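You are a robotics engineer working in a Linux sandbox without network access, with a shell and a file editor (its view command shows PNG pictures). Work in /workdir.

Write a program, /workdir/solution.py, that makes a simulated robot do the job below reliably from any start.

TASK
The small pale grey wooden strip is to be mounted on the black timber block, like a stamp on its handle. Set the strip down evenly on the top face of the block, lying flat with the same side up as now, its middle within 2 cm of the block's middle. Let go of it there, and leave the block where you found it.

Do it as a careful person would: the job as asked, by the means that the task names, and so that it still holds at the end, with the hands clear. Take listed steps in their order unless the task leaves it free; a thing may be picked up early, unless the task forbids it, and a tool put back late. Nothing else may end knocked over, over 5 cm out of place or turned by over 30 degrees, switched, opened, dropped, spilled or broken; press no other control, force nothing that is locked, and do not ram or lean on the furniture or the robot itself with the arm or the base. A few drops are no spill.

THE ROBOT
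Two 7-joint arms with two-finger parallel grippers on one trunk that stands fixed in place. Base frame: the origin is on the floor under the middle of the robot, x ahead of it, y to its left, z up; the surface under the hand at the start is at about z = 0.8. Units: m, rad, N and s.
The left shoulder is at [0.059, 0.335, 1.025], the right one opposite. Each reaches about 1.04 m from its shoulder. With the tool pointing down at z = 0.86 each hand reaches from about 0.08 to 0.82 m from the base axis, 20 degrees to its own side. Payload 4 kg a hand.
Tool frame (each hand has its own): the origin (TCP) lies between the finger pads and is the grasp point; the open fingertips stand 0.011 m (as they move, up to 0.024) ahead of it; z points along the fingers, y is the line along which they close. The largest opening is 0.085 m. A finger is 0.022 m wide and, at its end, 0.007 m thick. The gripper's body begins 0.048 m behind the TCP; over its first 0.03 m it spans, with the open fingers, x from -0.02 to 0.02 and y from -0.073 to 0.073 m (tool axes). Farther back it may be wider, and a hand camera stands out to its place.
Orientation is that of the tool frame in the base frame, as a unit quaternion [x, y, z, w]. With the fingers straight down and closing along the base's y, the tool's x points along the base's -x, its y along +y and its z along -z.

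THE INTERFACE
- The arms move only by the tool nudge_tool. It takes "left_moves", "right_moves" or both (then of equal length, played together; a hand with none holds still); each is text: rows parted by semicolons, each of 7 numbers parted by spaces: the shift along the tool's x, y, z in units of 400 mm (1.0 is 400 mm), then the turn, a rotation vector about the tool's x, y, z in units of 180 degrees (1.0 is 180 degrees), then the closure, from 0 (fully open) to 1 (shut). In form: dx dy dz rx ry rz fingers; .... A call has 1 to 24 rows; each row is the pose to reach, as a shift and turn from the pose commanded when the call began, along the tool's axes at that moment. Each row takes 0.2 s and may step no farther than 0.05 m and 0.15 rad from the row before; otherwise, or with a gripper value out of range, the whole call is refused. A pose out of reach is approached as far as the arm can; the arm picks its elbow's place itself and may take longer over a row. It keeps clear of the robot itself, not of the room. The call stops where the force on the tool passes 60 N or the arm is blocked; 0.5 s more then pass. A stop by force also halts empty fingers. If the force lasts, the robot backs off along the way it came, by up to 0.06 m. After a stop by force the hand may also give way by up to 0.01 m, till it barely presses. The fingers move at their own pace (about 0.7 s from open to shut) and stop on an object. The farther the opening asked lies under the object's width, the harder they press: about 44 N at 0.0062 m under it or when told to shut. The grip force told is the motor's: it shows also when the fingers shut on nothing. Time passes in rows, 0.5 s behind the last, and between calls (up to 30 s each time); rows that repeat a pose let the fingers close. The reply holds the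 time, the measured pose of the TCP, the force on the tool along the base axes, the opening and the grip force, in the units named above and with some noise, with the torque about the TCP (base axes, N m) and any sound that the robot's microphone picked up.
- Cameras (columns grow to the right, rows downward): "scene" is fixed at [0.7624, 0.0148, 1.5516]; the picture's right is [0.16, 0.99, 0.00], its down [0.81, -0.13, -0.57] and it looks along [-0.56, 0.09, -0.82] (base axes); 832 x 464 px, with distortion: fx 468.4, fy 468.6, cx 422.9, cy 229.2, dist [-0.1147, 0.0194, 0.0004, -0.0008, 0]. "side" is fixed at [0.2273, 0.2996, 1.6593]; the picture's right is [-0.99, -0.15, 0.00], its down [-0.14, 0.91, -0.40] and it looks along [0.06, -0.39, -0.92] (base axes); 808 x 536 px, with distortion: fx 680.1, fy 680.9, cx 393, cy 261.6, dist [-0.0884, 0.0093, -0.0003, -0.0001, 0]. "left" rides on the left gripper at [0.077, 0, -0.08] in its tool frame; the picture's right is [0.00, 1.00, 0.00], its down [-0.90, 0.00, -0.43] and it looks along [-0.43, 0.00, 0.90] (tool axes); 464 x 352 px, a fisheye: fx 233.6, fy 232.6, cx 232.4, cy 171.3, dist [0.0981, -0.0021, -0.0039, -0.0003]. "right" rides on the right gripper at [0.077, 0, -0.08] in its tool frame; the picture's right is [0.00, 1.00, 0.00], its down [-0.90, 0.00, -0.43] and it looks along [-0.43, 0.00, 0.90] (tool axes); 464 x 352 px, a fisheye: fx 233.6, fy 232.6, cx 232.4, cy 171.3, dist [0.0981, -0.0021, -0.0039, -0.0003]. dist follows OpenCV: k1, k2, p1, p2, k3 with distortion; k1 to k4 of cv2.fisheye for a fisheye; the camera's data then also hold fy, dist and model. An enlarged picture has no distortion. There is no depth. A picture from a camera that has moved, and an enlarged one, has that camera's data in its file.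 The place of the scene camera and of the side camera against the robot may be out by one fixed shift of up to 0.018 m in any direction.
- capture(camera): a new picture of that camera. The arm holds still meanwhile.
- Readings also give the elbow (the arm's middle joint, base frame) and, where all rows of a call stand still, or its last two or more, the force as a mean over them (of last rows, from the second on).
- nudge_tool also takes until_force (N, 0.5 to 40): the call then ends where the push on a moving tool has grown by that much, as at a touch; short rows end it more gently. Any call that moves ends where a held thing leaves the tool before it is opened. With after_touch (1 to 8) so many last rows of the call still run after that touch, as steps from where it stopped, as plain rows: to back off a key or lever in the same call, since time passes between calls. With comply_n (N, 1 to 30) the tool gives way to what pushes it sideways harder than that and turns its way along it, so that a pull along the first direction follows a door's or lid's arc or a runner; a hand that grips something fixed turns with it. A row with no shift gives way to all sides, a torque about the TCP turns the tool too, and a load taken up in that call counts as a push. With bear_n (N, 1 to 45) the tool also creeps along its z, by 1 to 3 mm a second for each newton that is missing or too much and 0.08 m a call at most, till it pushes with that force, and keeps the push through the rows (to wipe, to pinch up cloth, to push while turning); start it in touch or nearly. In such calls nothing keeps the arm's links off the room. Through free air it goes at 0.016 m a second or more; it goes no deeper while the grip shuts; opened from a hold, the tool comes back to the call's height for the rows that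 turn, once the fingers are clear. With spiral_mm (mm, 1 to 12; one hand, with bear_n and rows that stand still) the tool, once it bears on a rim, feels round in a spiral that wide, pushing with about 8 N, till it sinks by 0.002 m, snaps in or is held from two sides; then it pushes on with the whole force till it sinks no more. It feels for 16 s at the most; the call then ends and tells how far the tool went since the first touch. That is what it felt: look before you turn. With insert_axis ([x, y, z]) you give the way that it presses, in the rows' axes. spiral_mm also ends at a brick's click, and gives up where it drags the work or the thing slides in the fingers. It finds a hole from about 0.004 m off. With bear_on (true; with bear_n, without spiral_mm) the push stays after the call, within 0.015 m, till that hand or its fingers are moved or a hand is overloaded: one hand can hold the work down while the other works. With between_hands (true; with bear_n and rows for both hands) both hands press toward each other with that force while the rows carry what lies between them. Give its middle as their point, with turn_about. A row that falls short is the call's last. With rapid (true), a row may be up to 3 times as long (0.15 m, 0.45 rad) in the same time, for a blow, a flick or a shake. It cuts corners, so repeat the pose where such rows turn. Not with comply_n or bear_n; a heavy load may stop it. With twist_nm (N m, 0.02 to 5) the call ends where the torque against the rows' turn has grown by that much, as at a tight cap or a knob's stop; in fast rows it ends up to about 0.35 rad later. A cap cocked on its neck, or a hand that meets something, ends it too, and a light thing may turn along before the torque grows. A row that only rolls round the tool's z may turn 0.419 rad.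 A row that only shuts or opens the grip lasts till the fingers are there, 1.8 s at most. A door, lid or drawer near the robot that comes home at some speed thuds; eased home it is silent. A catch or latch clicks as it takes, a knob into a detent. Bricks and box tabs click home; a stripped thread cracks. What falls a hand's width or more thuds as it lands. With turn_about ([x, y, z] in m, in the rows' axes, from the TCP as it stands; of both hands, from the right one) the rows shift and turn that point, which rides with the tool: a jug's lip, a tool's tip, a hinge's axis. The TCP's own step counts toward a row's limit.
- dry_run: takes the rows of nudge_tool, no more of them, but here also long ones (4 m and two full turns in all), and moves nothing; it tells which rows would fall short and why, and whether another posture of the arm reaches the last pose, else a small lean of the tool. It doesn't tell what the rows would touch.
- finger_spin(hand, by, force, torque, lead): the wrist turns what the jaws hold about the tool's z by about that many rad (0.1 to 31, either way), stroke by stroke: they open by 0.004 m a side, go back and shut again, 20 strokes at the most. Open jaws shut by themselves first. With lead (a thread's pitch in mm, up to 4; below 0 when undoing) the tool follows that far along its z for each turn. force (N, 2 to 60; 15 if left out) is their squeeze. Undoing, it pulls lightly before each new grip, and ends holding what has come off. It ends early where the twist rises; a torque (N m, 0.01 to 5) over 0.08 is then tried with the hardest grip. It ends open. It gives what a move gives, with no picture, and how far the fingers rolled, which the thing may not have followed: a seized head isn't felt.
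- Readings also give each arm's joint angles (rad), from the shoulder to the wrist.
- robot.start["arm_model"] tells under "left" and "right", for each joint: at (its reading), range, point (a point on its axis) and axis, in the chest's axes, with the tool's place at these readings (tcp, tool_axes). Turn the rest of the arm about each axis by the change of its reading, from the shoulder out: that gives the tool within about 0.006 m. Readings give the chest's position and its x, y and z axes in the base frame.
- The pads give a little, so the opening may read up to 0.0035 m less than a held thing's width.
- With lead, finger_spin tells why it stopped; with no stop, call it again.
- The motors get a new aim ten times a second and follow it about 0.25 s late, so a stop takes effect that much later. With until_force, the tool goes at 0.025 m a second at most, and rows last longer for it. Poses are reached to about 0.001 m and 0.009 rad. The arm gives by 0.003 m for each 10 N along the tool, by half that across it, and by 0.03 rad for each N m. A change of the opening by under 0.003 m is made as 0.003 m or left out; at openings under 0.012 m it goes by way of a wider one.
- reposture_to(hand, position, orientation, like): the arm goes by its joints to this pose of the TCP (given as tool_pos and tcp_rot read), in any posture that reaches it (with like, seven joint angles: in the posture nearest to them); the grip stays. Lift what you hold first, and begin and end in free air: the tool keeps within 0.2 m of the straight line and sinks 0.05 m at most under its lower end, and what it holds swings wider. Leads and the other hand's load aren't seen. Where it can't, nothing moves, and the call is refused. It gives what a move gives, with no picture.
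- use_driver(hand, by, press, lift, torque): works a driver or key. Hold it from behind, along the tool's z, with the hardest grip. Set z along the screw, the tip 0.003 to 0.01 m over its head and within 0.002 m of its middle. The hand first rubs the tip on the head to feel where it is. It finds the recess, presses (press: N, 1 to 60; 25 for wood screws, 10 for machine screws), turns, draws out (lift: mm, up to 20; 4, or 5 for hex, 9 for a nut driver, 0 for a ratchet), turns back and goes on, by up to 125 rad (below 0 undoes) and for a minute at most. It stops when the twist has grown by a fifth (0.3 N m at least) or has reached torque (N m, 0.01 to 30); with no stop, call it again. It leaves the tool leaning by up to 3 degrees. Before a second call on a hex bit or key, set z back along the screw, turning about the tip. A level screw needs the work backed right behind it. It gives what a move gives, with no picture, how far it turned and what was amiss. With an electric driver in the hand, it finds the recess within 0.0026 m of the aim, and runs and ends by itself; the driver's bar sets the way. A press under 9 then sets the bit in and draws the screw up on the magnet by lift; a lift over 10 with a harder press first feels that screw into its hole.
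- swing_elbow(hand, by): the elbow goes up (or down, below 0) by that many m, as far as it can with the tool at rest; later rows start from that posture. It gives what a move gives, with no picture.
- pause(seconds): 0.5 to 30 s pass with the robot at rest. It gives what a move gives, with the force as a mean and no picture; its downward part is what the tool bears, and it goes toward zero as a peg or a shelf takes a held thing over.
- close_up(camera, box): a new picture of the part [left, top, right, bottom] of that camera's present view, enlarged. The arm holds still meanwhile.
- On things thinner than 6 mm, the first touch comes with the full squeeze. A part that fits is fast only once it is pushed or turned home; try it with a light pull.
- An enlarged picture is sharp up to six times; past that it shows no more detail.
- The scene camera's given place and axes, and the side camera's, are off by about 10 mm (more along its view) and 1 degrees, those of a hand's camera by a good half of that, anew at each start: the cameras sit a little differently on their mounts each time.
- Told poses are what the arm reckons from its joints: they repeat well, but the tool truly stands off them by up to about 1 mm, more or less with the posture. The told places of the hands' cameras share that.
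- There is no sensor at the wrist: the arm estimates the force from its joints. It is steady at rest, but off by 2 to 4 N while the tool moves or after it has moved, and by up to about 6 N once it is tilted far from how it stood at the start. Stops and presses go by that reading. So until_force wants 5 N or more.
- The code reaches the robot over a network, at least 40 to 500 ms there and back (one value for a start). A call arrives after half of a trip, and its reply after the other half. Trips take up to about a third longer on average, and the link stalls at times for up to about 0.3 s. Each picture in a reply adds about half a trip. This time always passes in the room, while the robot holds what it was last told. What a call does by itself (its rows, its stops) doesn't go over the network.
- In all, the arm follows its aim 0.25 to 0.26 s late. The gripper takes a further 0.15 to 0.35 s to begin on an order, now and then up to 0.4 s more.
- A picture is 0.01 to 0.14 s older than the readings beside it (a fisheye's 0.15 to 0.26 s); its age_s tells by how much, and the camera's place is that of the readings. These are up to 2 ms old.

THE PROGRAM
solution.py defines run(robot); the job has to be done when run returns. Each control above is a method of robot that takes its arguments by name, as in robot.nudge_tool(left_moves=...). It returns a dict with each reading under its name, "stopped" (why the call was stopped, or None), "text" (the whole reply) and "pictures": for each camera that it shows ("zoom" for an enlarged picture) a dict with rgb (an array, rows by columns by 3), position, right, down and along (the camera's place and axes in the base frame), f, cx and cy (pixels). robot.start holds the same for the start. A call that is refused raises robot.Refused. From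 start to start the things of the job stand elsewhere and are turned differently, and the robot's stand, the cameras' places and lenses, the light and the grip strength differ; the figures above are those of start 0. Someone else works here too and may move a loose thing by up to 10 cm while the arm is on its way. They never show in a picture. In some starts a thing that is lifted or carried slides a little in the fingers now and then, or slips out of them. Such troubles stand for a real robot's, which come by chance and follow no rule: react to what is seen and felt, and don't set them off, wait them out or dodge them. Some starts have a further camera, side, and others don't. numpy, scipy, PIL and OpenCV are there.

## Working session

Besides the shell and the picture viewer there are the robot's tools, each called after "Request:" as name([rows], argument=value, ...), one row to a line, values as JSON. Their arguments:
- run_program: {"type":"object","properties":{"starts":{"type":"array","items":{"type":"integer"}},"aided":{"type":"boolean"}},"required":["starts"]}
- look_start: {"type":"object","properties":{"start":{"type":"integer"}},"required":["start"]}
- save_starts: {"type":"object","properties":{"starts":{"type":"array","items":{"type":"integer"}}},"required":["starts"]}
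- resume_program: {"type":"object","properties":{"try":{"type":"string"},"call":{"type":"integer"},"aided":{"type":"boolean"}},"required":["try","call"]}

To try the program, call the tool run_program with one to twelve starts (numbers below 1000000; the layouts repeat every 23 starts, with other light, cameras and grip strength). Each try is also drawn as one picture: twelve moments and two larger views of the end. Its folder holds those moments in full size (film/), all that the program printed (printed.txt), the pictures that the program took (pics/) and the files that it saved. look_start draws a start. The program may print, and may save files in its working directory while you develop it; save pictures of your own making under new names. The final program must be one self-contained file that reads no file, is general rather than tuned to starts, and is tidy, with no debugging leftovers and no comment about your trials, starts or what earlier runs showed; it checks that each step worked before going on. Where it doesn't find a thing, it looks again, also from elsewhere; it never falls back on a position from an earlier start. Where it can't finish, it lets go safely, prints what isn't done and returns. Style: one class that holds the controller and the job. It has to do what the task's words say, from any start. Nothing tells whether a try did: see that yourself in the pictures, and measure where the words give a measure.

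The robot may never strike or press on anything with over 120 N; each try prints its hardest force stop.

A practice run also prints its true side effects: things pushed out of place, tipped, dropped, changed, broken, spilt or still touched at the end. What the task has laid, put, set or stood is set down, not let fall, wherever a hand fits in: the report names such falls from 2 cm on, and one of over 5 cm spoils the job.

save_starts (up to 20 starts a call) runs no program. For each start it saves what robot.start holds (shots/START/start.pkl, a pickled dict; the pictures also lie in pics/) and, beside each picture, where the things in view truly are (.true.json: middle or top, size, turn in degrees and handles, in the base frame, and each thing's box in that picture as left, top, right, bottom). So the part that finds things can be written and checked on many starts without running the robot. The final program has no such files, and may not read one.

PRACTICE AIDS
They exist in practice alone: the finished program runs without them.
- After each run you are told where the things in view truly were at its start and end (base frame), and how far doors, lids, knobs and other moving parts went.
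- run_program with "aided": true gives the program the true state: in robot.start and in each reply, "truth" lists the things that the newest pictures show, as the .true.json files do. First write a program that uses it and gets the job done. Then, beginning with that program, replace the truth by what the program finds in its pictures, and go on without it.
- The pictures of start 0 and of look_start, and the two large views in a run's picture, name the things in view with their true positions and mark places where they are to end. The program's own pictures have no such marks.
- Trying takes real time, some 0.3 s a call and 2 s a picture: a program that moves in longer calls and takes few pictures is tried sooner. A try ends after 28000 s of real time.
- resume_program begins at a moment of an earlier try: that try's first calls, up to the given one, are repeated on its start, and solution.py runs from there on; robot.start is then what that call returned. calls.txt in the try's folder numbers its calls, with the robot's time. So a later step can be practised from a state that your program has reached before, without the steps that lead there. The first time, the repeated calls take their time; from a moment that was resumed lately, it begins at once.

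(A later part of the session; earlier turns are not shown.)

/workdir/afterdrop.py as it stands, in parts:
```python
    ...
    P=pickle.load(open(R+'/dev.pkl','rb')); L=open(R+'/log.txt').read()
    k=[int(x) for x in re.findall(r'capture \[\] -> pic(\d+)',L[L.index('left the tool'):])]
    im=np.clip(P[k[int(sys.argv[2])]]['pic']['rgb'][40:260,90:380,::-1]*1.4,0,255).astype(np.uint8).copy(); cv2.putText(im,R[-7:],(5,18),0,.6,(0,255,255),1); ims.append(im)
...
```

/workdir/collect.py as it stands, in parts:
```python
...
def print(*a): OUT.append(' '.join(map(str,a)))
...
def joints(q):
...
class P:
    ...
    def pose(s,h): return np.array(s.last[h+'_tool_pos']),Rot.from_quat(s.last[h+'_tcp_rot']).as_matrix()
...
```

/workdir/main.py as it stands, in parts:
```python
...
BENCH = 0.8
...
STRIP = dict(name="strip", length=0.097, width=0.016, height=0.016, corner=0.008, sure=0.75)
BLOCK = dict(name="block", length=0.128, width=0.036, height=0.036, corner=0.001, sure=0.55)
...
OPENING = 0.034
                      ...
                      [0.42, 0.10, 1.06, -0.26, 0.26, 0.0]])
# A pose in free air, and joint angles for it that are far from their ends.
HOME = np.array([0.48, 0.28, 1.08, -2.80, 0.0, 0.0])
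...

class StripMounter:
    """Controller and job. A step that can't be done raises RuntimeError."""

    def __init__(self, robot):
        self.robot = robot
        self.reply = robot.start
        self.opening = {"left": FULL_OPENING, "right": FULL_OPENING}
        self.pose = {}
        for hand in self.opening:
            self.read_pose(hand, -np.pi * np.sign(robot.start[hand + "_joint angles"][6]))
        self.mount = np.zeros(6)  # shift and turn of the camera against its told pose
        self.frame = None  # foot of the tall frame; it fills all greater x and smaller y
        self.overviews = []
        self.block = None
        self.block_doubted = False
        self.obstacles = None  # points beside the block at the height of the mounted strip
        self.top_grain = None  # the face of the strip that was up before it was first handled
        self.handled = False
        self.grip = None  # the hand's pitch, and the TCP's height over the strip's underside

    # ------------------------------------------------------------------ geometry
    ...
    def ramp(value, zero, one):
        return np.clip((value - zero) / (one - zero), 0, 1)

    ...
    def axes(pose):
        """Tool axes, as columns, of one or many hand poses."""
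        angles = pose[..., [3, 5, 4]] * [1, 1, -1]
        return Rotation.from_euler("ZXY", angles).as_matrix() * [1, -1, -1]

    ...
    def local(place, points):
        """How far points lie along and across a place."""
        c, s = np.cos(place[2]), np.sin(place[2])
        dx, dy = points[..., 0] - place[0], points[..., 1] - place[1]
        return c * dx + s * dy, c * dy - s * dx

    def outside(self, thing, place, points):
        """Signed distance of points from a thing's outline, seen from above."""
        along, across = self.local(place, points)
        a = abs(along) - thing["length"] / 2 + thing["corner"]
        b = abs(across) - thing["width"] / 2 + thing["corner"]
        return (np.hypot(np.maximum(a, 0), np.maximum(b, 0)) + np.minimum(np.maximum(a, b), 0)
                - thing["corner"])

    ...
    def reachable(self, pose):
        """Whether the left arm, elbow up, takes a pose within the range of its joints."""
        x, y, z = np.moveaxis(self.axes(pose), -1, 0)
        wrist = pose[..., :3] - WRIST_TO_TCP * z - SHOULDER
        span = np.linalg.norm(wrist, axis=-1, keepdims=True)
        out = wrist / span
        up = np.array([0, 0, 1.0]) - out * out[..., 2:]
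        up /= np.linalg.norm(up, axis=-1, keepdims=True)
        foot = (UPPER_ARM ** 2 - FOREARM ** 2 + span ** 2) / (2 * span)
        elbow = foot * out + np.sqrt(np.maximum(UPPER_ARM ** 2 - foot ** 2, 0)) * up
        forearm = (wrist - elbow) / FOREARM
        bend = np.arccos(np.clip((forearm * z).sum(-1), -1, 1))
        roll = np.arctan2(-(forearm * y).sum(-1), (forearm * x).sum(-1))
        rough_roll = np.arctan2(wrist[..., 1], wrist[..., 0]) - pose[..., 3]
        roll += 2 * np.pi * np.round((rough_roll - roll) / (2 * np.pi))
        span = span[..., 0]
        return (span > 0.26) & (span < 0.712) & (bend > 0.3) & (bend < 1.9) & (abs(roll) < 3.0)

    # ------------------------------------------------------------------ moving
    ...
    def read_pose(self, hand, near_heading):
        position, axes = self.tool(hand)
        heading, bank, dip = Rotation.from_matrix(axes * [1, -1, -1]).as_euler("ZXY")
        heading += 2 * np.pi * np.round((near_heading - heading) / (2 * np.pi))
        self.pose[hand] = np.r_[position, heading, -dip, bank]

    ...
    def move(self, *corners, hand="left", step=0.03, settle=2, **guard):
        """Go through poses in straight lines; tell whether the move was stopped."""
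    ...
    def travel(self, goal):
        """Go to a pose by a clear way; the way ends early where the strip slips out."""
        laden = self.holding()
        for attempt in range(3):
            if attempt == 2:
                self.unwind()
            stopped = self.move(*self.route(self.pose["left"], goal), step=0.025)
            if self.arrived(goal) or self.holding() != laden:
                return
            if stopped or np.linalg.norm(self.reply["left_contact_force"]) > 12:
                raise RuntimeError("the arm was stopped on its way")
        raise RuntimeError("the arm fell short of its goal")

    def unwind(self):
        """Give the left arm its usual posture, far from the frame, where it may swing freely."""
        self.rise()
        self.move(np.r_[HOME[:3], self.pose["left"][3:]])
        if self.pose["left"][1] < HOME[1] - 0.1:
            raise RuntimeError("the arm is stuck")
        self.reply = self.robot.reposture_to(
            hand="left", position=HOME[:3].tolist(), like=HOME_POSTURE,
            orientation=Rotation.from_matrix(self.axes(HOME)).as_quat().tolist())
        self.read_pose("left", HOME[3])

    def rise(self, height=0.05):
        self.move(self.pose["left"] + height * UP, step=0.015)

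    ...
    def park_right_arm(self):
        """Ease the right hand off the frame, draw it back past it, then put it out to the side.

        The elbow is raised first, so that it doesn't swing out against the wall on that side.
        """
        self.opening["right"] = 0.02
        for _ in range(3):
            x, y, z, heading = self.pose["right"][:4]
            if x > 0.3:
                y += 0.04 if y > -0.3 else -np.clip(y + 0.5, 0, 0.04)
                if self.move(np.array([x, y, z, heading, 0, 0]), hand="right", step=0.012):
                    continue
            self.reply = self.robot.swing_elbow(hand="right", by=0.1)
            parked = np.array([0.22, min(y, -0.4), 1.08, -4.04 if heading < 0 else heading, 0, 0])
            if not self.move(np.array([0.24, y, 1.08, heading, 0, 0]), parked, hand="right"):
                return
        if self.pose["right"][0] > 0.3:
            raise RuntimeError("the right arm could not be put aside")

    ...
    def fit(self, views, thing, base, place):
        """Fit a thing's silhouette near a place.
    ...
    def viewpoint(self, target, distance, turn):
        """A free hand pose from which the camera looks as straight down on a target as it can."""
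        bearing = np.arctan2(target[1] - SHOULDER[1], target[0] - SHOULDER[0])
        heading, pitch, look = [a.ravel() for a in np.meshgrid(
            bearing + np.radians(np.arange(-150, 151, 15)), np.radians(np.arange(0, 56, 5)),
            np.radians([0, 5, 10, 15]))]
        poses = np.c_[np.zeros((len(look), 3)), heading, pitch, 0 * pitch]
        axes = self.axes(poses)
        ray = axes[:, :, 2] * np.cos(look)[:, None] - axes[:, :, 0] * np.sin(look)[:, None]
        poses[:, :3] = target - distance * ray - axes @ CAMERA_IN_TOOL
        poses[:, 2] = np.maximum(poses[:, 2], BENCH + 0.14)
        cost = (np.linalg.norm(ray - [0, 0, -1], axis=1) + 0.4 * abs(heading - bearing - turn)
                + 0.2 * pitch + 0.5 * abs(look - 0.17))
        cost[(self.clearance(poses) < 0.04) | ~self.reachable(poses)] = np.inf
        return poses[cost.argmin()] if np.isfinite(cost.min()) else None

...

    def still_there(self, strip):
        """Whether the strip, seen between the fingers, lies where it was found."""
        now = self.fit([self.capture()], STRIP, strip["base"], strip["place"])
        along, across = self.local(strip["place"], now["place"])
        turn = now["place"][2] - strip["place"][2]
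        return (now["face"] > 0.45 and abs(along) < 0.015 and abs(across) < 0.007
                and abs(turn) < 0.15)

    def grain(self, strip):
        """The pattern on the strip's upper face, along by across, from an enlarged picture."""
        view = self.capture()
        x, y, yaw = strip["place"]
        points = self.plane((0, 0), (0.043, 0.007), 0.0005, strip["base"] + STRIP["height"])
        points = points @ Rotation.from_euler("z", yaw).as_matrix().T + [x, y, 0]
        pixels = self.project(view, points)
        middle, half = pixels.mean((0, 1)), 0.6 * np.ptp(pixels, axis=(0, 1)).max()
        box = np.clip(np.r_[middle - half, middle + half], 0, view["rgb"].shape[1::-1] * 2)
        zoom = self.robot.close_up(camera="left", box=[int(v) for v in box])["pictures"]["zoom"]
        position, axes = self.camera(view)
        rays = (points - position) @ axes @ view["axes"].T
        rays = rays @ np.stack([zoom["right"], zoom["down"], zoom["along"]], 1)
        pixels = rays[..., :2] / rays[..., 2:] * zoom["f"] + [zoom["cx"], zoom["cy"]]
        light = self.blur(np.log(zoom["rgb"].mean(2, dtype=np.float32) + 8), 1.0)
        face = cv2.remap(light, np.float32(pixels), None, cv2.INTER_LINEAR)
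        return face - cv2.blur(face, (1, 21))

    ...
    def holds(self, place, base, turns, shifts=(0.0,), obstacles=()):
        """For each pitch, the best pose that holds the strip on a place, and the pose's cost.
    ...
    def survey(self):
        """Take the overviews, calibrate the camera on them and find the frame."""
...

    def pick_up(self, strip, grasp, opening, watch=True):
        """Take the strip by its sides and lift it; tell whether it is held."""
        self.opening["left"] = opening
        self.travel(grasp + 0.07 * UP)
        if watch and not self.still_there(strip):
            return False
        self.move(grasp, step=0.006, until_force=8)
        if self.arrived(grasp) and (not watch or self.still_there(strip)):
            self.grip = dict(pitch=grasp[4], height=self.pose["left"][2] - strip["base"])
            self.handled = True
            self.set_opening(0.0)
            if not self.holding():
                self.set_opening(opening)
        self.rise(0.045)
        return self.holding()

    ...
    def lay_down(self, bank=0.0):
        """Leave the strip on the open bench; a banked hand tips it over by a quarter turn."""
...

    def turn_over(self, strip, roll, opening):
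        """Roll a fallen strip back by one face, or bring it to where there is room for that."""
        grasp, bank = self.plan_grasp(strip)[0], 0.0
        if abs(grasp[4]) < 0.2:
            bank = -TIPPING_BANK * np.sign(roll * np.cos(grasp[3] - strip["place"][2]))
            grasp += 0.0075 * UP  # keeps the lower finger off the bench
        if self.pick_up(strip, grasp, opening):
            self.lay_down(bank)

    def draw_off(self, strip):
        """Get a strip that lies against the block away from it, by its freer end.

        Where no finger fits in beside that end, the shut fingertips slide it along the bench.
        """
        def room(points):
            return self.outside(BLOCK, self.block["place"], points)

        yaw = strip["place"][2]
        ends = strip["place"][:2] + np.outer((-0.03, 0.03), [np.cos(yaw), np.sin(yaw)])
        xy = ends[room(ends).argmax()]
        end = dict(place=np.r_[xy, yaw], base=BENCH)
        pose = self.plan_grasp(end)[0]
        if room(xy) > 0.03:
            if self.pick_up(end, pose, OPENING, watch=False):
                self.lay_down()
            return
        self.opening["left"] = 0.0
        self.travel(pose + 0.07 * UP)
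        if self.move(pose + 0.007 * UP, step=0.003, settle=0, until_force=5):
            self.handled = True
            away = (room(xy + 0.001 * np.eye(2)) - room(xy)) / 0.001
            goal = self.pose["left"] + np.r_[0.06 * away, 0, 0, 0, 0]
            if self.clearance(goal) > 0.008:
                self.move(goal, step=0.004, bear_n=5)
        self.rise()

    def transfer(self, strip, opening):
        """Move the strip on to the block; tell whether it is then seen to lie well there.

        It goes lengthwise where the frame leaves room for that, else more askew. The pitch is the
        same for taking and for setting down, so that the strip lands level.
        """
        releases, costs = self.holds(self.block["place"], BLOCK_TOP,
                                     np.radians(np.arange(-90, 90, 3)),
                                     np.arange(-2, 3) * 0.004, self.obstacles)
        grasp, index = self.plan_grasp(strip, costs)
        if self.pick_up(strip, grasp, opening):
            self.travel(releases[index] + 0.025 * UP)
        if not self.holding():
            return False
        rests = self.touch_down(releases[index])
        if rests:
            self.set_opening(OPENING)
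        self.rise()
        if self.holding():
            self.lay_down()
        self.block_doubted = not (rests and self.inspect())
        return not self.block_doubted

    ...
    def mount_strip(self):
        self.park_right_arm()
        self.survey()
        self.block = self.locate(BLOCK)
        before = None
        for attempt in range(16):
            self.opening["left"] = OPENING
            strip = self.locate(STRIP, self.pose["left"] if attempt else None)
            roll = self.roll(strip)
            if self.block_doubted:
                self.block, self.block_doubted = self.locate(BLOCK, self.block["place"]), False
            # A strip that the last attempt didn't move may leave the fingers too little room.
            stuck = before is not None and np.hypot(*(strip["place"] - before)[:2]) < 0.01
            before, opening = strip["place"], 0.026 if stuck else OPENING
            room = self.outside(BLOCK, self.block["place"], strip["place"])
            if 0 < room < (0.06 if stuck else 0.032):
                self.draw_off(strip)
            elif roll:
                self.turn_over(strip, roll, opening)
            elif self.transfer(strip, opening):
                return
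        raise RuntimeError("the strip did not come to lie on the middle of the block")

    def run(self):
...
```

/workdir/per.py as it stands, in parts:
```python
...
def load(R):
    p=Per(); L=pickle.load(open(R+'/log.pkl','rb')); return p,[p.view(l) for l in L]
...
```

```bash
cd /workdir && grep -v "^fit\|^capture\|score" runs/030_start89/log.txt | sed 's/  */ /g; s/gap=[0-9.]* //' | cut -c1-330 | tail -n +3; echo; grep -v "^capture\|score" runs/030_start86/log.txt | sed 's/  */ /g' | cut -c1-260 | awk '/plan_grasp/{f=1} f' | head -14; ls runs/029_start86/pics | head -30 | tr '\n' ' '
```

```text
move [[ 0.42 0.1 1.06 -0.26 0.26 0. ]] -> False at [ 0.4207 0.1004 1.0603 -0.2588 0.2588 0.0013] t=17.8 F=[0.9, -0.9, -1.1] 
move [[ 0.5 0.06 1.08 -1.57 0.61 0. ]] -> False at [ 0.5005 0.0599 1.0804 -1.5663 0.6104 0.0001] t=22.1 F=[-0.3, 0.8, -2.3] 
move [[ 0.4 0.12 1.06 -2.8 0. 0. ]] -> False at [ 0.3999 0.1201 1.0598 -2.7998 0.0063 0.001 ] t=26.6 F=[0.1, -0.8, 0.0] 
calibrate [[pic0 pic1 pic2]] -> True[ 0.004 0.0076 0.0065 -0.0017 -0.0087 -0.0027]
find_frame [pic1] -> [ 0.436 -0.254]
move [[ 0.3999 0.1201 1.0598 -2.7998 0.0063 0.001 ] [ 0.3981 -0.1601 0.958 -0.3859 0.2618 0. ] [ 0.3981 -0.1601 0.958 -0.3859 0.2618 0. ]] -> False at [ 0.398 -0.1595 0.9581 -0.3817 0.2618 -0.0025] t=35.6 F=[1.6, 1.2, -0.6] 
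move [[ 0.398 -0.1595 0.9581 -0.3817 0.2618 -0.0025] [ 0.4556 -0.1154 0.958 -1.4331 0.2618 0. ] [ 0.4556 -0.1154 0.958 -1.4331 0.2618 0. ]] -> False at [ 0.4554 -0.1157 0.9583 -1.4345 0.2591 0.0051] t=39.8 F=[0.1, 0.0, -1.9] 
bright_things [[pic3 pic4] [ 0.4657 -0.1885 2.9162]] -> [[ 0.3457 -0.3005 0.856 ] [ 0.3457 -0.2985 0.856 ] [ 0.3457 -0.2965 0.856 ] ... [ 0.4377 -0.2365 0.856 ] [ 0.4377 -0.2345 0.856 ] [ 0.4377 -0.2325 0.856 ]]
locate [block] -> {place=[ 0.4657 -0.1885 2.9162] base=0.800 face=0.95537186 match=0.9325183}
move [[ 0.4554 -0.1157 0.9583 -1.4345 0.2591 0.0051] [ 0.1963 0.2931 0.9496 -0.296 0.0873 0. ] [ 0.1963 0.2931 0.9496 -0.296 0.0873 0. ]] -> False at [ 0.1967 0.2921 0.9495 -0.2973 0.0888 0.0012] t=48.4 F=[1.0, -0.4, -0.3] 
locate [strip None] -> {place=[0.2624 0.2723 0.2118] base=0.800 face=0.980 match=0.951}
roll [{place=[0.2624 0.2723 0.2118] base=0.800 face=0.980 match=0.951}] -> 0
plan_grasp [{place=[0.2624 0.2723 0.2118] base=0.800 face=0.980 match=0.951} [0.4918 1.6638 inf ... 0.0628 0.0115 0.0115]] -> [[ 0.2712 0.2742 0.8294 -2.9298 0.5236 -0. ] 8]
move [[ 0.2731 0.2683 0.9495 -0.2973 0.0888 0.0012] [ 0.2712 0.2742 0.8994 -2.9298 0.5236 0. ] [ 0.2712 0.2742 0.8994 -2.9298 0.5236 0. ]] -> False at [ 0.2714 0.2741 0.8998 -2.9262 0.5167 -0.0009] t=58.9 F=[0.4, -0.6, -1.4] 
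still_there [{place=[0.2624 0.2723 0.2118] base=0.800 face=0.980 match=0.951}] -> True
move [[ 0.2712 0.2742 0.8294 -2.9298 0.5236 -0. ]] -> False at [ 0.2711 0.2738 0.8294 -2.9263 0.5249 -0.0018] t=63.6 F=[0.2, -0.6, -0.7] 
still_there [{place=[0.2624 0.2723 0.2118] base=0.800 face=0.980 match=0.951}] -> True
move [[ 0.2711 0.2738 0.8294 -2.9263 0.5249 -0.0018]] -> False at [ 0.2712 0.2737 0.8295 -2.9347 0.5244 -0.0016] t=66.0 F=[0.1, -0.9, -1.2] 
move [[ 0.2712 0.2737 0.8745 -2.9347 0.5244 -0.0016]] -> False at [ 0.2709 0.2739 0.8746 -2.9347 0.5244 -0.0016] t=68.1 F=[-0.1, -0.2, -2.6] 
pick_up [{place=[0.2624 0.2723 0.2118] base=0.800 face=0.980 match=0.951} [ 0.2712 0.2742 0.8294 -2.9298 0.5236 -0. ] 0.034] -> True
move [[ 0.3478 0.2517 0.8746 -2.9347 0.5244 -0.0016] [ 0.4571 -0.186 0.8904 -0.2778 0.5236 0. ] [ 0.4571 -0.186 0.8904 -0.2778 0.5236 0. ]] -> False at [ 0.4294 -0.0724 0.8876 -0.9576 0.5313 0.0045] t=76.4 F=[0.8, -0.5, -0.9] left hand out of reach, approached as far as the arm can: row 4 (row 4: joint 1 at its end (1 is at the 
move [[ 0.4294 -0.0724 0.8876 -0.9576 0.5313 0.0045] [ 0.4571 -0.186 0.8904 -0.2778 0.5236 0. ] [ 0.4571 -0.186 0.8904 -0.2778 0.5236 0. ]] -> False at [ 0.4291 -0.0721 0.8874 -0.9586 0.5258 -0.0027] t=77.8 F=[0.7, 0.3, -1.8] left hand out of reach, approached as far as the arm can: row 2 (row 2: joint 1 at its end (1 is at the 
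move [[ 0.4291 -0.0721 0.9374 -0.9586 0.5258 -0.0027]] -> False at [ 0.4293 -0.0718 0.9373 -0.9579 0.5266 -0.0001] t=79.9 F=[0.3, -0.1, -2.2] 
move [[ 0.48 0.28 1.08 -0.9579 0.5266 -0.0001]] -> False at [ 0.4808 0.2795 1.0799 -0.9574 0.5257 0.0016] t=83.9 F=[0.5, -1.3, -1.5] 
move [[ 0.4312 0.286 1.0799 -0.9574 0.5257 0.0016] [0.326 0.096 0.8794 0. 0.5236 0. ] [0.326 0.096 0.8794 0. 0.5236 0. ]] -> False at [ 0.3253 0.0959 0.8795 -0.0024 0.52 -0.0014] t=89.6 F=[0.0, -0.5, -0.2] 
move [[0.326 0.096 0.8414 0. 0.5236 0. ]] -> False at [ 0.3259 0.0961 0.8418 -0.0019 0.5283 0.0005] t=92.4 F=[0.6, 0.3, 1.1] 
move [[0.326 0.096 0.8224 0. 0.5236 0. ]] -> True at [0.3258 0.0963 0.8292 0. 0.5264 0. ] t=95.3 F=[0.5, -0.6, 0.9] stopped in row 10 (left hand): the force on the tool changed by as much as was asked; the 
touch_down [[0.326 0.096 0.8294 0. 0.5236 0. ]] -> True
move [[0.3258 0.0963 0.8292 0. 0.5264 0. ]] -> False at [ 0.3257 0.0962 0.8292 -0.0005 0.5264 -0.0019] t=96.9 F=[0.4, -0.7, 1.1] 
move [[ 0.3057 0.0962 0.8638 -0.0005 0.5264 -0.0019]] -> False at [ 0.3062 0.0962 0.864 -0.0005 0.5264 -0.0019] t=100.0 F=[1.7, 0.3, -1.5] 
move [[ 0.3062 0.0962 0.914 -0.0005 0.5264 -0.0019]] -> False at [ 0.3059 0.0959 0.9138 -0.0005 0.5302 -0.0019] t=102.2 F=[0.1, 0.5, -2.0] 
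lay_down [] -> None

plan_grasp [{place=[ 0.3147 -0.1798 0.2113] base=0.800 face=0.983 match=0.944} [0.0354 0.0354 1.1474 ... 0.0274 0.0274 0.0274]] -> [[ 0.3087 -0.1811 0.8293 0.2113 0.3491 0. ] 6]
move [[ 0.2853 -0.1243 0.9438 -1.117 0.1728 -0.0007] [ 0.3087 -0.1811 0.8993 0.2113 0.3491 0. ] [ 0.3087 -0.1811 0.8993 0.2113 0.3491 0. ]] -> False at [ 0.3087 -0.1816 0.8988 0.2158 0.3499 0.0005] t=34.7 gap=0.034 F=[-0.2, 0.5, 0.5] 
fit [[pic7] strip 0.800 [ 0.3147 -0.1798 0.2113]] -> {place=[ 0.3149 -0.18 0.2084] base=0.800 face=0.979 match=0.949}
still_there [{place=[ 0.3147 -0.1798 0.2113] base=0.800 face=0.983 match=0.944}] -> True
move [[ 0.3087 -0.1811 0.8293 0.2113 0.3491 0. ]] -> False at [ 0.309 -0.1812 0.83 0.2055 0.3495 0.0003] t=39.0 gap=0.034 F=[0.5, -0.1, -1.2] 
fit [[pic8] strip 0.800 [ 0.3147 -0.1798 0.2113]] -> {place=[ 0.3154 -0.1801 0.2061] base=0.800 face=0.724 match=0.603}
still_there [{place=[ 0.3147 -0.1798 0.2113] base=0.800 face=0.983 match=0.944}] -> True
move [[ 0.309 -0.1812 0.83 0.2055 0.3495 0.0003]] -> False at [ 0.309 -0.1814 0.8303 0.2074 0.3495 -0. ] t=40.9 gap=0.0156 F=[0.0, 0.0, -1.1] 
move [[ 0.309 -0.1814 0.8753 0.2074 0.3495 -0. ]] -> False at [ 0.3085 -0.1815 0.8745 0.2074 0.3495 -0. ] t=42.8 gap=0.0156 F=[1.7, -1.4, -1.6] 
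pick_up [{place=[ 0.3147 -0.1798 0.2113] base=0.800 face=0.983 match=0.944} [ 0.3087 -0.1811 0.8293 0.2113 0.3491 0. ] 0.034] -> True
move [[ 0.3085 -0.1815 0.8745 0.2074 0.3495 -0. ] [ 0.4561 -0.1275 0.8903 -2.1708 0.3491 0. ] [ 0.4887 -0.1654 0.8903 -2.1708 0.3491 0. ]] -> False at [ 0.4892 -0.1658 0.8901 -2.1666 0.3473 0.0025] t=49.5 gap=0.0156 F=[0.8, -0.4, 2.0] 
move [[ 0.4887 -0.1654 0.8773 -2.1708 0.3491 0. ]] -> False at [ 0.4886 -0.1649 0.8777 -2.1666 0.3473 0.0025] t=51.2 gap=0.0156 F=[0.0, -0.2, -0.2] 
move [[ 0.4887 -0.1654 0.8583 -2.1708 0.3491 -0. ]] -> True at [ 0.489 -0.1658 0.8689 -2.1756 0.3534 0.0031] t=53.9 gap=0.0156 F=[-1.2, -0.9, 1.8] stopped in row 9 (left hand): the force on the tool changed by as much as was asked; the c 
move [[ 0.4887 -0.1654 0.8583 -2.1708 0.3491 -0. ]] -> True at [ 0.4892 -0.1659 0.8689 -2.1759 0.3525 0.0013] t=55.5 gap=0.0156 F=[-1.2, -2.7, 2.1] stopped in row 4 (left hand): the force on the tool changed by as much as was asked; the c 
000_left.json 000_left.png 000_right.json 000_right.png 000_scene.json 000_scene.png 000_side.json 000_side.png 006_left.json 006_left.png 008_left.json 008_left.png 011_left.json 011_left.png 014_left.json 014_left.png 016_left.json 016_left.png 019_left.json 019_left.png 020_left.json 020_left.png 021_zoom.json 021_zoom.png 024_left.json 024_left.png 026_left.json 026_left.png 032_left.json 032_left.png 
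```

```bash
cd /workdir && python - <<'E'
import pickle,numpy as np
P=pickle.load(open('runs/030_start89/dev.pkl','rb'))
for p in P: print(np.round(p['q'],2),np.round(p['last']['left_joint angles'],2),np.round(p['last']['left_elbow'],2))
s=pickle.load(open('shots/20/start.pkl','rb'))
print([j['range'] for j in s['arm_model']['left']['joints']] if 'joints' in s['arm_model']['left'] else s['arm_model']['left'].keys())
E
sed -n 3p runs/030_start89/log.txt | cut -c1-50; grep -h "out of reach" runs/030_start89/log.txt | head -1 | cut -c280-600; grep "^move" runs/030_start89/log.txt | sed -n 3p | sed 's/  */ /g'| cut -c1-400
python - <<'E'
import cv2,numpy as np
ims=[cv2.imread(f'/workdir/runs/029_start86/pics/{n}_left.png') for n in ('026','037','048')]
import os;print(sorted(f for f in os.listdir('/workdir/runs/029_start86/pics') if f.endswith('png'))[11:22])
E
```

```text
[ 0.42  0.1   1.06 -0.26  0.26  0.  ] [ 0.71  0.12  0.09  1.72  0.09  1.06 -0.4 ] [0.1  0.3  1.44]
[ 0.5   0.06  1.08 -1.57  0.61  0.  ] [ 0.18  0.36 -0.04  1.49 -0.62  1.22  1.55] [0.21 0.31 1.42]
[ 0.4   0.12  1.06 -2.8   0.01  0.  ] [ 0.37  0.23 -0.22  1.55  0.05  1.36  2.2 ] [0.15 0.3  1.44]
[ 0.4  -0.16  0.96 -0.38  0.26 -0.  ] [ 1.23  0.61  0.31  1.36 -0.03  0.98 -0.59] [0.15 0.1  1.37]
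[ 0.46 -0.12  0.96 -1.43  0.26  0.01] [ 0.68  0.61 -0.14  1.34 -0.09  0.99  0.69] [0.25 0.18 1.37]
[ 0.2   0.29  0.95 -0.3   0.09  0.  ] [ 0.55 -0.4   0.17  2.48  0.09  0.96 -0.14] [-0.08  0.42  1.41]
[ 0.2   0.29  0.95 -0.3   0.09  0.  ] [ 0.55 -0.4   0.17  2.48  0.09  0.96 -0.14] [-0.08  0.42  1.41]
[ 0.27  0.27  0.9  -2.93  0.52 -0.  ] [ 2.34 -0.74  1.9   2.09  0.39  1.25  2.22] [0.26 0.52 1.34]
[ 0.27  0.27  0.83 -2.93  0.52 -0.  ] [ 2.45 -0.88  2.06  2.15  0.53  1.09  2.16] [0.32 0.52 1.3 ]
dict_keys(['at', 'range', 'point', 'axis', 'slides', 'tcp', 'tool_axes'])
move [[ 0.42  0.1   1.06 -0.26  0.26  0.  ]] -> Fa
h, approached as far as the arm can: row 4 (row 4: joint 1 at its end (1 is at the shoulder); short by 0.019 m and 0.105 rad)
move [[ 0.42 0.1 1.06 -0.26 0.26 0. ]] -> False at [ 0.4207 0.1004 1.0603 -0.2588 0.2588 0.0013] t=17.8 gap=0.0338 F=[0.9, -0.9, -1.1] 
['021_zoom.png', '024_left.png', '026_left.png', '032_left.png', '034_left.png', '035_left.png', '036_zoom.png', '039_left.png', '042_left.png', '046_left.png', '048_left.png'][ WARN:0@0.019] global loadsave.cpp:275 findDecoder imread_('/workdir/runs/029_start86/pics/037_left.png'): can't open/read file: check file path/integrity
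```

```bash
cd /workdir && python - <<'E'
import cv2,numpy as np,pickle,glob
ims=[cv2.imread(f'/workdir/runs/029_start86/pics/{n}_left.png') for n in ('026','039','042')]
cv2.imwrite('v/m.png',np.hstack([cv2.resize(np.clip(i[120:352,132:332]*1.5,0,255).astype(np.uint8),None,fx=2,fy=2) for i in ims]))
out=[]
for f in sorted(glob.glob('runs/0[123]*/dev.pkl')):
    P=pickle.load(open(f,'rb'))
    if not P: continue
    J=np.array([p['last']['left_joint angles'] for p in P])
    if J[:,1].min()<0.05 or abs(J[:,[0,2]]).max()>1.5: out.append(f"{f.split('/')[1]} J2min {J[:,1].min():.2f} J1 {J[:,0].min():.1f}..{J[:,0].max():.1f} J3max {abs(J[:,2]).max():.1f}")
print('\n'.join(out))
s=pickle.load(open('shots/20/start.pkl','rb')); print(np.round(s['arm_model']['left']['range'],2).tolist())
E
grep -h -B1 "^still_there" runs/02[01]*/log.txt runs/012*/log.txt runs/017*/log.txt | grep -o "face=[0-9.]* match=[0-9.-]*}$" | cut -c6-9 | sort | tr '\n' ' '
```

```text
012_start47 J2min 0.12 J1 0.1..1.6 J3max 1.3
012_start48 J2min -0.66 J1 2.6..2.8 J3max 2.0
012_start50 J2min -0.01 J1 -0.3..0.7 J3max 1.0
012_start51 J2min -0.19 J1 0.4..1.4 J3max 0.5
012_start53 J2min -0.55 J1 -1.8..0.7 J3max 2.0
012_start55 J2min -0.64 J1 -1.7..0.8 J3max 2.0
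012_start57 J2min 0.03 J1 -0.2..0.6 J3max 0.7
017_start24 J2min 0.12 J1 0.4..1.7 J3max 0.9
017_start46 J2min -0.12 J1 -0.2..0.6 J3max 1.0
017_start48 J2min -0.43 J1 0.1..1.1 J3max 0.7
017_start53 J2min -0.98 J1 -2.0..0.6 J3max 2.4
018_start9 J2min -0.20 J1 -0.2..1.1 J3max 0.7
019_start10 J2min -0.86 J1 -2.1..0.5 J3max 2.6
019_start3 J2min -0.47 J1 -1.4..0.8 J3max 2.0
020_start10 J2min -0.21 J1 -0.5..0.6 J3max 1.3
020_start3 J2min -0.17 J1 -0.1..1.1 J3max 0.7
020_start4 J2min -0.18 J1 -0.2..0.9 J3max 1.0
020_start8 J2min -0.97 J1 -2.3..0.7 J3max 2.4
021_start59 J2min -0.27 J1 -0.2..1.3 J3max 0.8
021_start61 J2min -0.06 J1 -0.1..1.1 J3max 0.6
021_start63 J2min 0.11 J1 0.3..1.6 J3max 0.6
021_start64 J2min 0.12 J1 0.1..1.6 J3max 0.6
021_start65 J2min -0.17 J1 0.0..1.0 J3max 0.6
021_start66 J2min -0.43 J1 -0.5..1.6 J3max 1.1
021_start67 J2min -0.13 J1 0.1..1.0 J3max 0.6
030_start86 J2min 0.11 J1 0.2..1.5 J3max 0.4
030_start89 J2min -0.88 J1 0.2..2.4 J3max 2.1
[[-3.05, 3.05], [-2.2, 2.2], [-3.05, 3.05], [0.03, 2.53], [-3.05, 3.05], [-2.04, 2.04], [-3.05, 3.05]]
0.0  0.00 0.00 0.00 0.00 0.00 0.00 0.00 0.00 0.00 0.00 0.00 0.40 0.53 0.57 0.58 0.60 0.61 0.64 0.64 0.64 0.64 0.64 0.65 0.65 0.66 0.66 0.68 0.74 0.76 0.77 0.77 0.77 0.77 0.77 0.77 0.78 0.78 0.80 0.81 0.81 0.83 0.83 0.83 0.84 0.84 0.84 0.84 0.85 0.86 0.86 0.86 0.87 0.88 0.88 0.88 0.89 0.90 0.90 0.90 0.90 0.91 0.91 0.91 0.92 0.92 0.93 0.94 0.94 0.95 0.95 0.95 0.95 0.96 0.96 0.96 0.96 0.96 0.96 0.97 0.97 0.97 0.97 0.97 0.97 0.97 0.97 0.97 0.97 0.97 0.97 0.97 0.97 0.97 0.97 0.97 0.97 0.97 0.97 0.98 0.98 0.98 0.98 0.98 0.98 0.98 0.98 0.98 0.98 0.98 0.98 0.98 0.98 0.98 0.98 0.98 0.98 0.98 0.98 0.98 0.98 0.98 
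```

View /workdir/v/m.png

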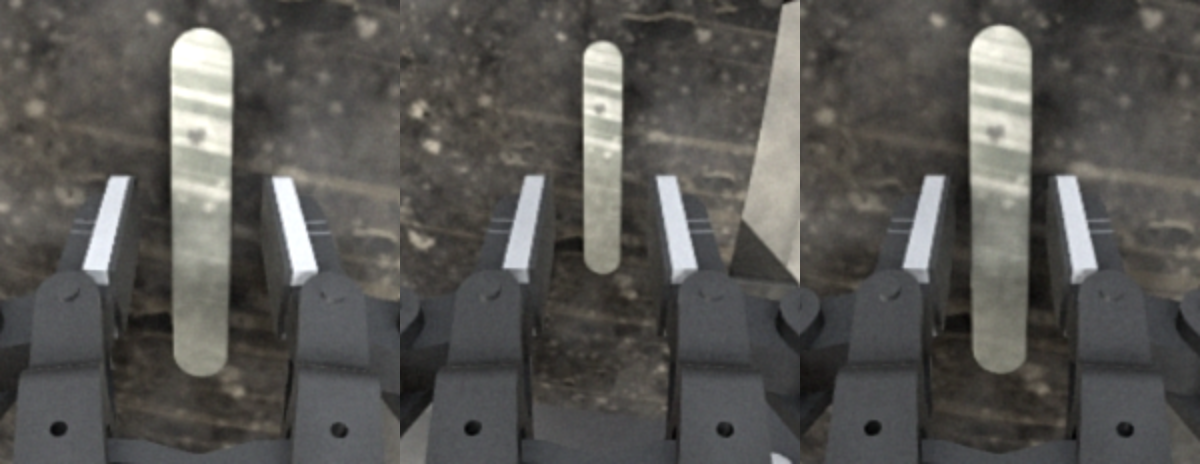

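```bash
cd /workdir && cat > t10.py <<'E'
import json,pickle,numpy as np,cv2,importlib,main
from scipy.spatial.transform import Rotation as R
from main import *
P=pickle.load(open('runs/030_start86/dev.pkl','rb'))
ref=P[8]
def mk(n,gap):
    j=json.load(open(f'runs/029_start86/pics/{n}_left.json'))
    pic=dict(ref['pic']); 
    for k in ('position','right','down','along'): pic[k]=np.array(j[k])
    pic['rgb']=cv2.imread(f'runs/029_start86/pics/{n}_left.png')[...,::-1].copy()
    A0=np.stack([ref['pic'][k] for k in ('right','down','along')],1); A=np.stack([pic[k] for k in ('right','down','along')],1)
    D=A@A0.T
    last=dict(ref['last']); last['left_finger_gap']=gap
    last['left_tool_pos']=pic['position']+D@(np.array(ref['last']['left_tool_pos'])-ref['pic']['position'])
    last['left_tcp_rot']=(R.from_matrix(D)*R.from_quat(ref['last']['left_tcp_rot'])).as_quat()
    class Rb:
        start=last
        def capture(s,camera): return dict(pictures=dict(left=pic))
    m=StripMounter(Rb()); m.mount=ref['mount']; m.frame=ref['frame']
    return m
ims=[]
for n,g in (('026',.034),('039',.026),('042',.026)):
    m=mk(n,g); v=m.capture(); pl=np.array([.3157,-.1808,.16 if n!='026' else .21])
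    print(n,m.fit([v],STRIP,BENCH,pl))
    t=v['tone'][...,2]; im=np.dstack([np.clip(m.ramp(t,.3,.7)*255,0,255),np.clip(t*150+80,0,255),v['free']*80]).astype(np.uint8)
    ims.append(cv2.resize(im[120:352,132:332],None,fx=2,fy=2))
cv2.imwrite('v/m.png',np.hstack(ims))
E
python t10.py
```

```text
026 {'place': array([ 0.31535277, -0.18018127,  0.21134524]), 'base': 0.8, 'face': np.float64(0.7144588196464248), 'match': np.float64(0.5935276065223386)}
039 {'place': array([ 0.31608752, -0.18175038,  0.1611286 ]), 'base': 0.8, 'face': np.float64(0.9604536440865746), 'match': np.float64(0.9302955933292114)}
042 {'place': array([ 0.31861539, -0.19030055,  0.42729983]), 'base': 0.8, 'face': np.float64(0.6924504520245857), 'match': np.float64(0.5398745659303591)}
```

View /workdir/v/m.png

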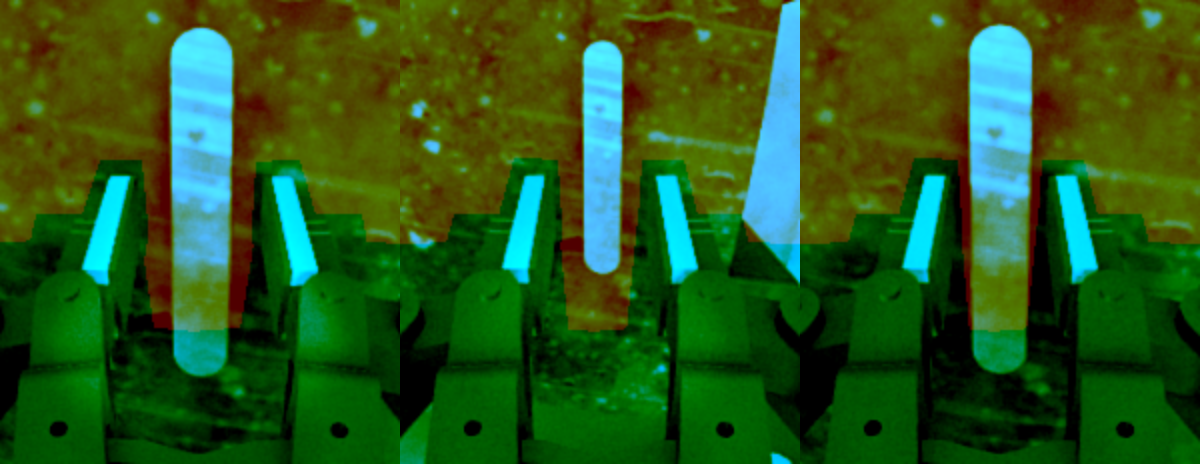

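```bash
cd /workdir && python - <<'E'
s=open('main.py').read()
def rep(a,b):
    global s
    assert s.count(a)==1,(s.count(a),a)
    s=s.replace(a,b)
def between(a,b,new):
    global s
    i=s.index(a); j=s.index(b,i); s=s[:i]+new+s[j:]
between('# A pose in free air','\n\nclass StripMounter','''# A pose in free air with the upper arm upright, and joint angles for it far from their ends.
HOME = np.array([0.36, 0.26, 1.08, -2.80, 0.0, 0.0])
HOME_POSTURE = [0.25, 0.0, 0.0, 1.75, 0.0, 1.39, 2.55]
''')
rep('''        self.handled = False
''','''        self.handled = False
        self.idle_attempts = 0  # in a row that left the strip where it was
''')
rep('''        """Whether the left arm, elbow up, takes a pose within the range of its joints."""''',
'''        """Whether the left arm takes a pose within its joints' range, elbow up and ahead.

        An elbow that gets behind the shoulder may come back with the shoulder turned round.
        """''')
rep('''        span = span[..., 0]
        return (span > 0.26) & (span < 0.712) & (bend > 0.3) & (bend < 1.9) & (abs(roll) < 3.0)
''','''        span, ahead = span[..., 0], (elbow * out)[..., :2].sum(-1) > 0
        return (ahead & (span > 0.26) & (span < 0.712) & (bend > 0.3) & (bend < 1.9)
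                & (abs(roll) < 3.0))
''')
rep('''            if attempt == 2:
                self.unwind()
''','''            twist = abs(self.reply["left_joint angles"][2])
            if attempt == 2 or twist > 1.7:
                self.unwind()
            elif twist > 0.9:
                self.raise_elbow("left")
''')
between('    def unwind','    def rise','''    def raise_elbow(self, hand):
        self.reply = self.robot.swing_elbow(hand=hand, by=0.15)

    def unwind(self):
        """Give the left arm its usual posture, where its joints can turn with the hand in place."""
        self.rise()
        upright = np.r_[HOME[:3], self.pose["left"][3], 0, 0]
        if self.move(upright):
            self.move(upright)
        if np.linalg.norm((self.pose["left"] - HOME)[:3]) > 0.1:
            raise RuntimeError("the arm is stuck")
        self.raise_elbow("left")
        self.reply = self.robot.reposture_to(
            hand="left", position=HOME[:3].tolist(), like=HOME_POSTURE,
            orientation=Rotation.from_matrix(self.axes(HOME)).as_quat().tolist())
        self.read_pose("left", HOME[3])

''')
rep('''            self.reply = self.robot.swing_elbow(hand="right", by=0.1)
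''','''            self.raise_elbow("right")
''')
between('    def still_there','    def grain','''    def still_there(self, strip):
        """Whether the strip's end under the camera, out of the hand's shade, is where it was."""
        def end(place):
            reach = 0.035 * np.sign(np.cos(place[2] - self.pose["left"][3]))
            return place + reach * np.array([np.cos(place[2]), np.sin(place[2]), 0])

        now = self.fit([self.capture()], STRIP, strip["base"], strip["place"])
        along, across = self.local(end(strip["place"]), end(now["place"]))
        return now["face"] > 0.35 and abs(along) < 0.015 and abs(across) < 0.007

''')
rep('''            self.unwind()
        for offset in''','''            self.unwind()
        else:
            self.raise_elbow("left")
        for offset in''')
rep('''    def pick_up(self, strip, grasp, opening, watch=True):
        """Take the strip by its sides and lift it; tell whether it is held."""
        self.opening["left"] = opening
''','''    def pick_up(self, strip, grasp, watch=True):
        """Take the strip by its sides and lift it; tell whether it is held.

        While the strip doesn't move, the attempts differ: every other one has the fingers closer
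        together, for want of room, and the later ones go by touch alone.
        """
        opening = self.opening["left"] = 0.026 if self.idle_attempts % 2 else OPENING
        watch = watch and self.idle_attempts < 3
''')
rep('def turn_over(self, strip, roll, opening)','def turn_over(self, strip, roll)')
rep('''        if self.pick_up(strip, grasp, opening):
            self.lay_down(bank)''','''        if self.pick_up(strip, grasp):
            self.lay_down(bank)''')
rep('self.pick_up(end, pose, OPENING, watch=False)','self.pick_up(end, pose, watch=False)')
rep('def transfer(self, strip, opening)','def transfer(self, strip)')
rep('''        if self.pick_up(strip, grasp, opening):
            self.travel''','''        if self.pick_up(strip, grasp):
            self.travel''')
between("            # A strip that the last attempt didn't",'''                return
        raise RuntimeError("the strip did not come''','''            unmoved = before is not None and np.hypot(*(strip["place"] - before)[:2]) < 0.01
            before, self.idle_attempts = strip["place"], self.idle_attempts + 1 if unmoved else 0
            room = self.outside(BLOCK, self.block["place"], strip["place"])
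            if 0 < room < (0.06 if unmoved else 0.032):
                self.draw_off(strip)
            elif roll:
                self.turn_over(strip, roll)
            elif self.transfer(strip):
''')
open('main.py','w').write(s)
E
awk 'length>100{print FILENAME": "FNR": "length}' main.py
cat > t11.py <<'E'
import pickle,numpy as np,main,main_v5
st=pickle.load(open('shots/20/start.pkl','rb'))
class Rb: start=st
for mod in (main_v5,main):
    m=mod.StripMounter(Rb()); m.frame=np.array([0.44,-0.25])
    none=0;tilts=[];bad=[];n=0;turn=[]
    for x in np.arange(0.16,0.62,0.04):
        for y in np.arange(-0.15,0.42,0.05):
            for dist,z in((0.22,0.816),(0.35,0.8)):
                p=m.viewpoint(np.array([x,y,z]),dist,0.0)
                if p is None: none+=1; continue
                eye=p[:3]+m.axes(p)@mod.CAMERA_IN_TOOL; r=eye-[x,y,z]
                tilts.append(np.degrees(np.arctan2(np.hypot(*r[:2]),r[2])))
            for yaw in np.arange(0,3.1,0.4):
                n+=1
                if not np.isfinite(m.holds(np.array([x,y,yaw]),0.8,(0.0,))[1].min()): bad.append((round(x,2),round(y,2)))
    from collections import Counter
    print(mod.__name__,'no view',none,'tilt',np.percentile(tilts,[50,90,99,100]).round(),'no grasp',len(bad),'/',n,[(float(a),float(b),c) for (a,b),c in Counter(bad).items()])
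print(m.reachable(mod.OVERVIEWS))
E
python t11.py
python - <<'E'
import pickle,glob,re,numpy as np,sys
sys.path.insert(0,'/workdir')
import main
from main import *
# replay every logged still_there with the new rule
diff=0;tot=0
for f in sorted(glob.glob('/workdir/runs/0[123]*/log.txt')):
    L=open(f).read().split('\n'); P=None
    for i,l in enumerate(L):
        if l.startswith('still_there') and ' strip ' in L[i-1]:
            P=P or pickle.load(open(f.replace('log.txt','dev.pkl'),'rb'))
            n=int(re.search(r'pic(\d+)',L[i-1]).group(1)); h=P[n]['q'][3]
            a=np.array(re.search(r'place=\[(.*?)\]',l).group(1).split(),float)
            b=np.array(re.search(r'place=\[(.*?)\]',L[i-1]).group(1).split(),float); face=float(re.search(r'face=([\d.e-]+)',L[i-1]).group(1))
            end=lambda p:p+.035*np.sign(np.cos(p[2]-h))*np.array([np.cos(p[2]),np.sin(p[2]),0])
            al,ac=StripMounter.local(end(a),end(b)); new=face>.35 and abs(al)<.015 and abs(ac)<.007
            tot+=1
            if new!=l.endswith('True') or (not new and face>0.05): print(f.split('/')[3],l[-5:],new,face,round(al,4),round(ac,4),round(b[2]-a[2],2))
print(tot)
E
```

```text
main_v5 no view 0 tilt [ 0.  0.  6. 15.] no grasp 49 / 1152 [(0.16, 0.2, 2), (0.16, 0.25, 5), (0.16, 0.3, 8), (0.16, 0.35, 8), (0.16, 0.4, 8), (0.2, 0.25, 2), (0.2, 0.3, 3), (0.2, 0.35, 5), (0.2, 0.4, 4), (0.56, -0.15, 1), (0.6, -0.15, 2), (0.6, -0.1, 1)]
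main no view 0 tilt [ 0. 15. 35. 35.] no grasp 49 / 1152 [(0.16, 0.2, 2), (0.16, 0.25, 5), (0.16, 0.3, 8), (0.16, 0.35, 8), (0.16, 0.4, 8), (0.2, 0.25, 2), (0.2, 0.3, 3), (0.2, 0.35, 5), (0.2, 0.4, 4), (0.56, -0.15, 1), (0.6, -0.15, 2), (0.6, -0.1, 1)]
[ True  True  True]
012_start55 False True 0.918 -0.0081 -0.0004 -0.01
012_start55 False True 0.771 -0.0082 -0.0006 -0.01Traceback (most recent call last):
  File "<stdin>", line 11, in <module>
FileNotFoundError: [Errno 2] No such file or directory: '/workdir/runs/016_start54/dev.pkl'
```

```bash
cd /workdir && python - <<'E'
s=open('main.py').read()
a='''        cost = (np.linalg.norm(ray - [0, 0, -1], axis=1) + 0.4 * abs(heading - bearing - turn)
                + 0.2 * pitch + 0.5 * abs(look - 0.17))
'''
b='''        slant = np.linalg.norm(ray - [0, 0, -1], axis=1)
        cost = (slant + 4 * np.maximum(slant - 0.27, 0) + 0.4 * abs(heading - bearing - turn)
                + 0.2 * pitch + 0.5 * abs(look - 0.17))
'''
assert a in s
open('main.py','w').write(s.replace(a,b))
E
python t11.py | cut -c1-70
python - <<'E'
import pickle,glob,re,numpy as np,sys,os
sys.path.insert(0,'/workdir')
from main import *
tot=0
for f in sorted(glob.glob('/workdir/runs/0[123]*/log.txt')):
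    if not os.path.exists(f.replace('log.txt','dev.pkl')): continue
    L=open(f).read().split('\n'); P=None
    for i,l in enumerate(L):
        if l.startswith('still_there') and ' strip ' in L[i-1]:
            P=P or pickle.load(open(f.replace('log.txt','dev.pkl'),'rb'))
            n=int(re.search(r'pic(\d+)',L[i-1]).group(1)); h=P[n]['q'][3]
            a=np.array(re.search(r'place=\[(.*?)\]',l).group(1).split(),float)
            b=np.array(re.search(r'place=\[(.*?)\]',L[i-1]).group(1).split(),float); face=float(re.search(r'face=([\d.e-]+)',L[i-1]).group(1))
            end=lambda p:p+.035*np.sign(np.cos(p[2]-h))*np.array([np.cos(p[2]),np.sin(p[2]),0])
            al,ac=StripMounter.local(end(a),end(b)); new=face>.35 and abs(al)<.015 and abs(ac)<.007
            tot+=1
            if new!=l.endswith('True') or (not new and face>0.05): print(f.split('/')[3],l[-5:],new,face,round(al,4),round(ac,4),round(b[2]-a[2],2))
print(tot)
E
cat > unw_tail.py <<'E'


_reach = StripMounter.reachable
def run(robot):
    """Practice: provoke the mirrored shoulder with the strip in the hand, then go on."""
    m = StripMounter(robot)
    m.park_right_arm(); m.survey()
    J = lambda tag: print(tag, np.round(m.pose['left'], 2), np.round(m.reply['left_joint angles'], 2))
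    for sign in (1, -1):
        m.move(np.array([0.1963, 0.2931, 0.9496, -0.296, 0.0873, 0.]))
        m.move(np.array([0.2731, 0.2683, 0.9495, -0.2973, 0.0888, 0]), np.array([0.2712, 0.2742, 0.8994, -2.93 if sign > 0 else 2.4, 0.5236, 0.]))
        J('flipped')
        m.move(np.array([0.35, 0.25, 0.9, m.pose['left'][3], 0.52, 0]), np.array([0.40, -0.1, 0.92, -0.28, 0.52, 0]))
        J('far')
        m.unwind(); J('unwound')
E
cat main.py unw_tail.py > solution.py
```

```text
main_v5 no view 0 tilt [ 0.  0.  6. 15.] no grasp 49 / 1152 [(0.16, 0.
main no view 0 tilt [ 0. 15. 15. 15.] no grasp 49 / 1152 [(0.16, 0.2, 
[ True  True  True]
012_start55 False True 0.918 -0.0081 -0.0004 -0.01
012_start55 False True 0.771 -0.0082 -0.0006 -0.01
018_start3 False False 0.783 0.0262 -0.0025 0.16
180
```

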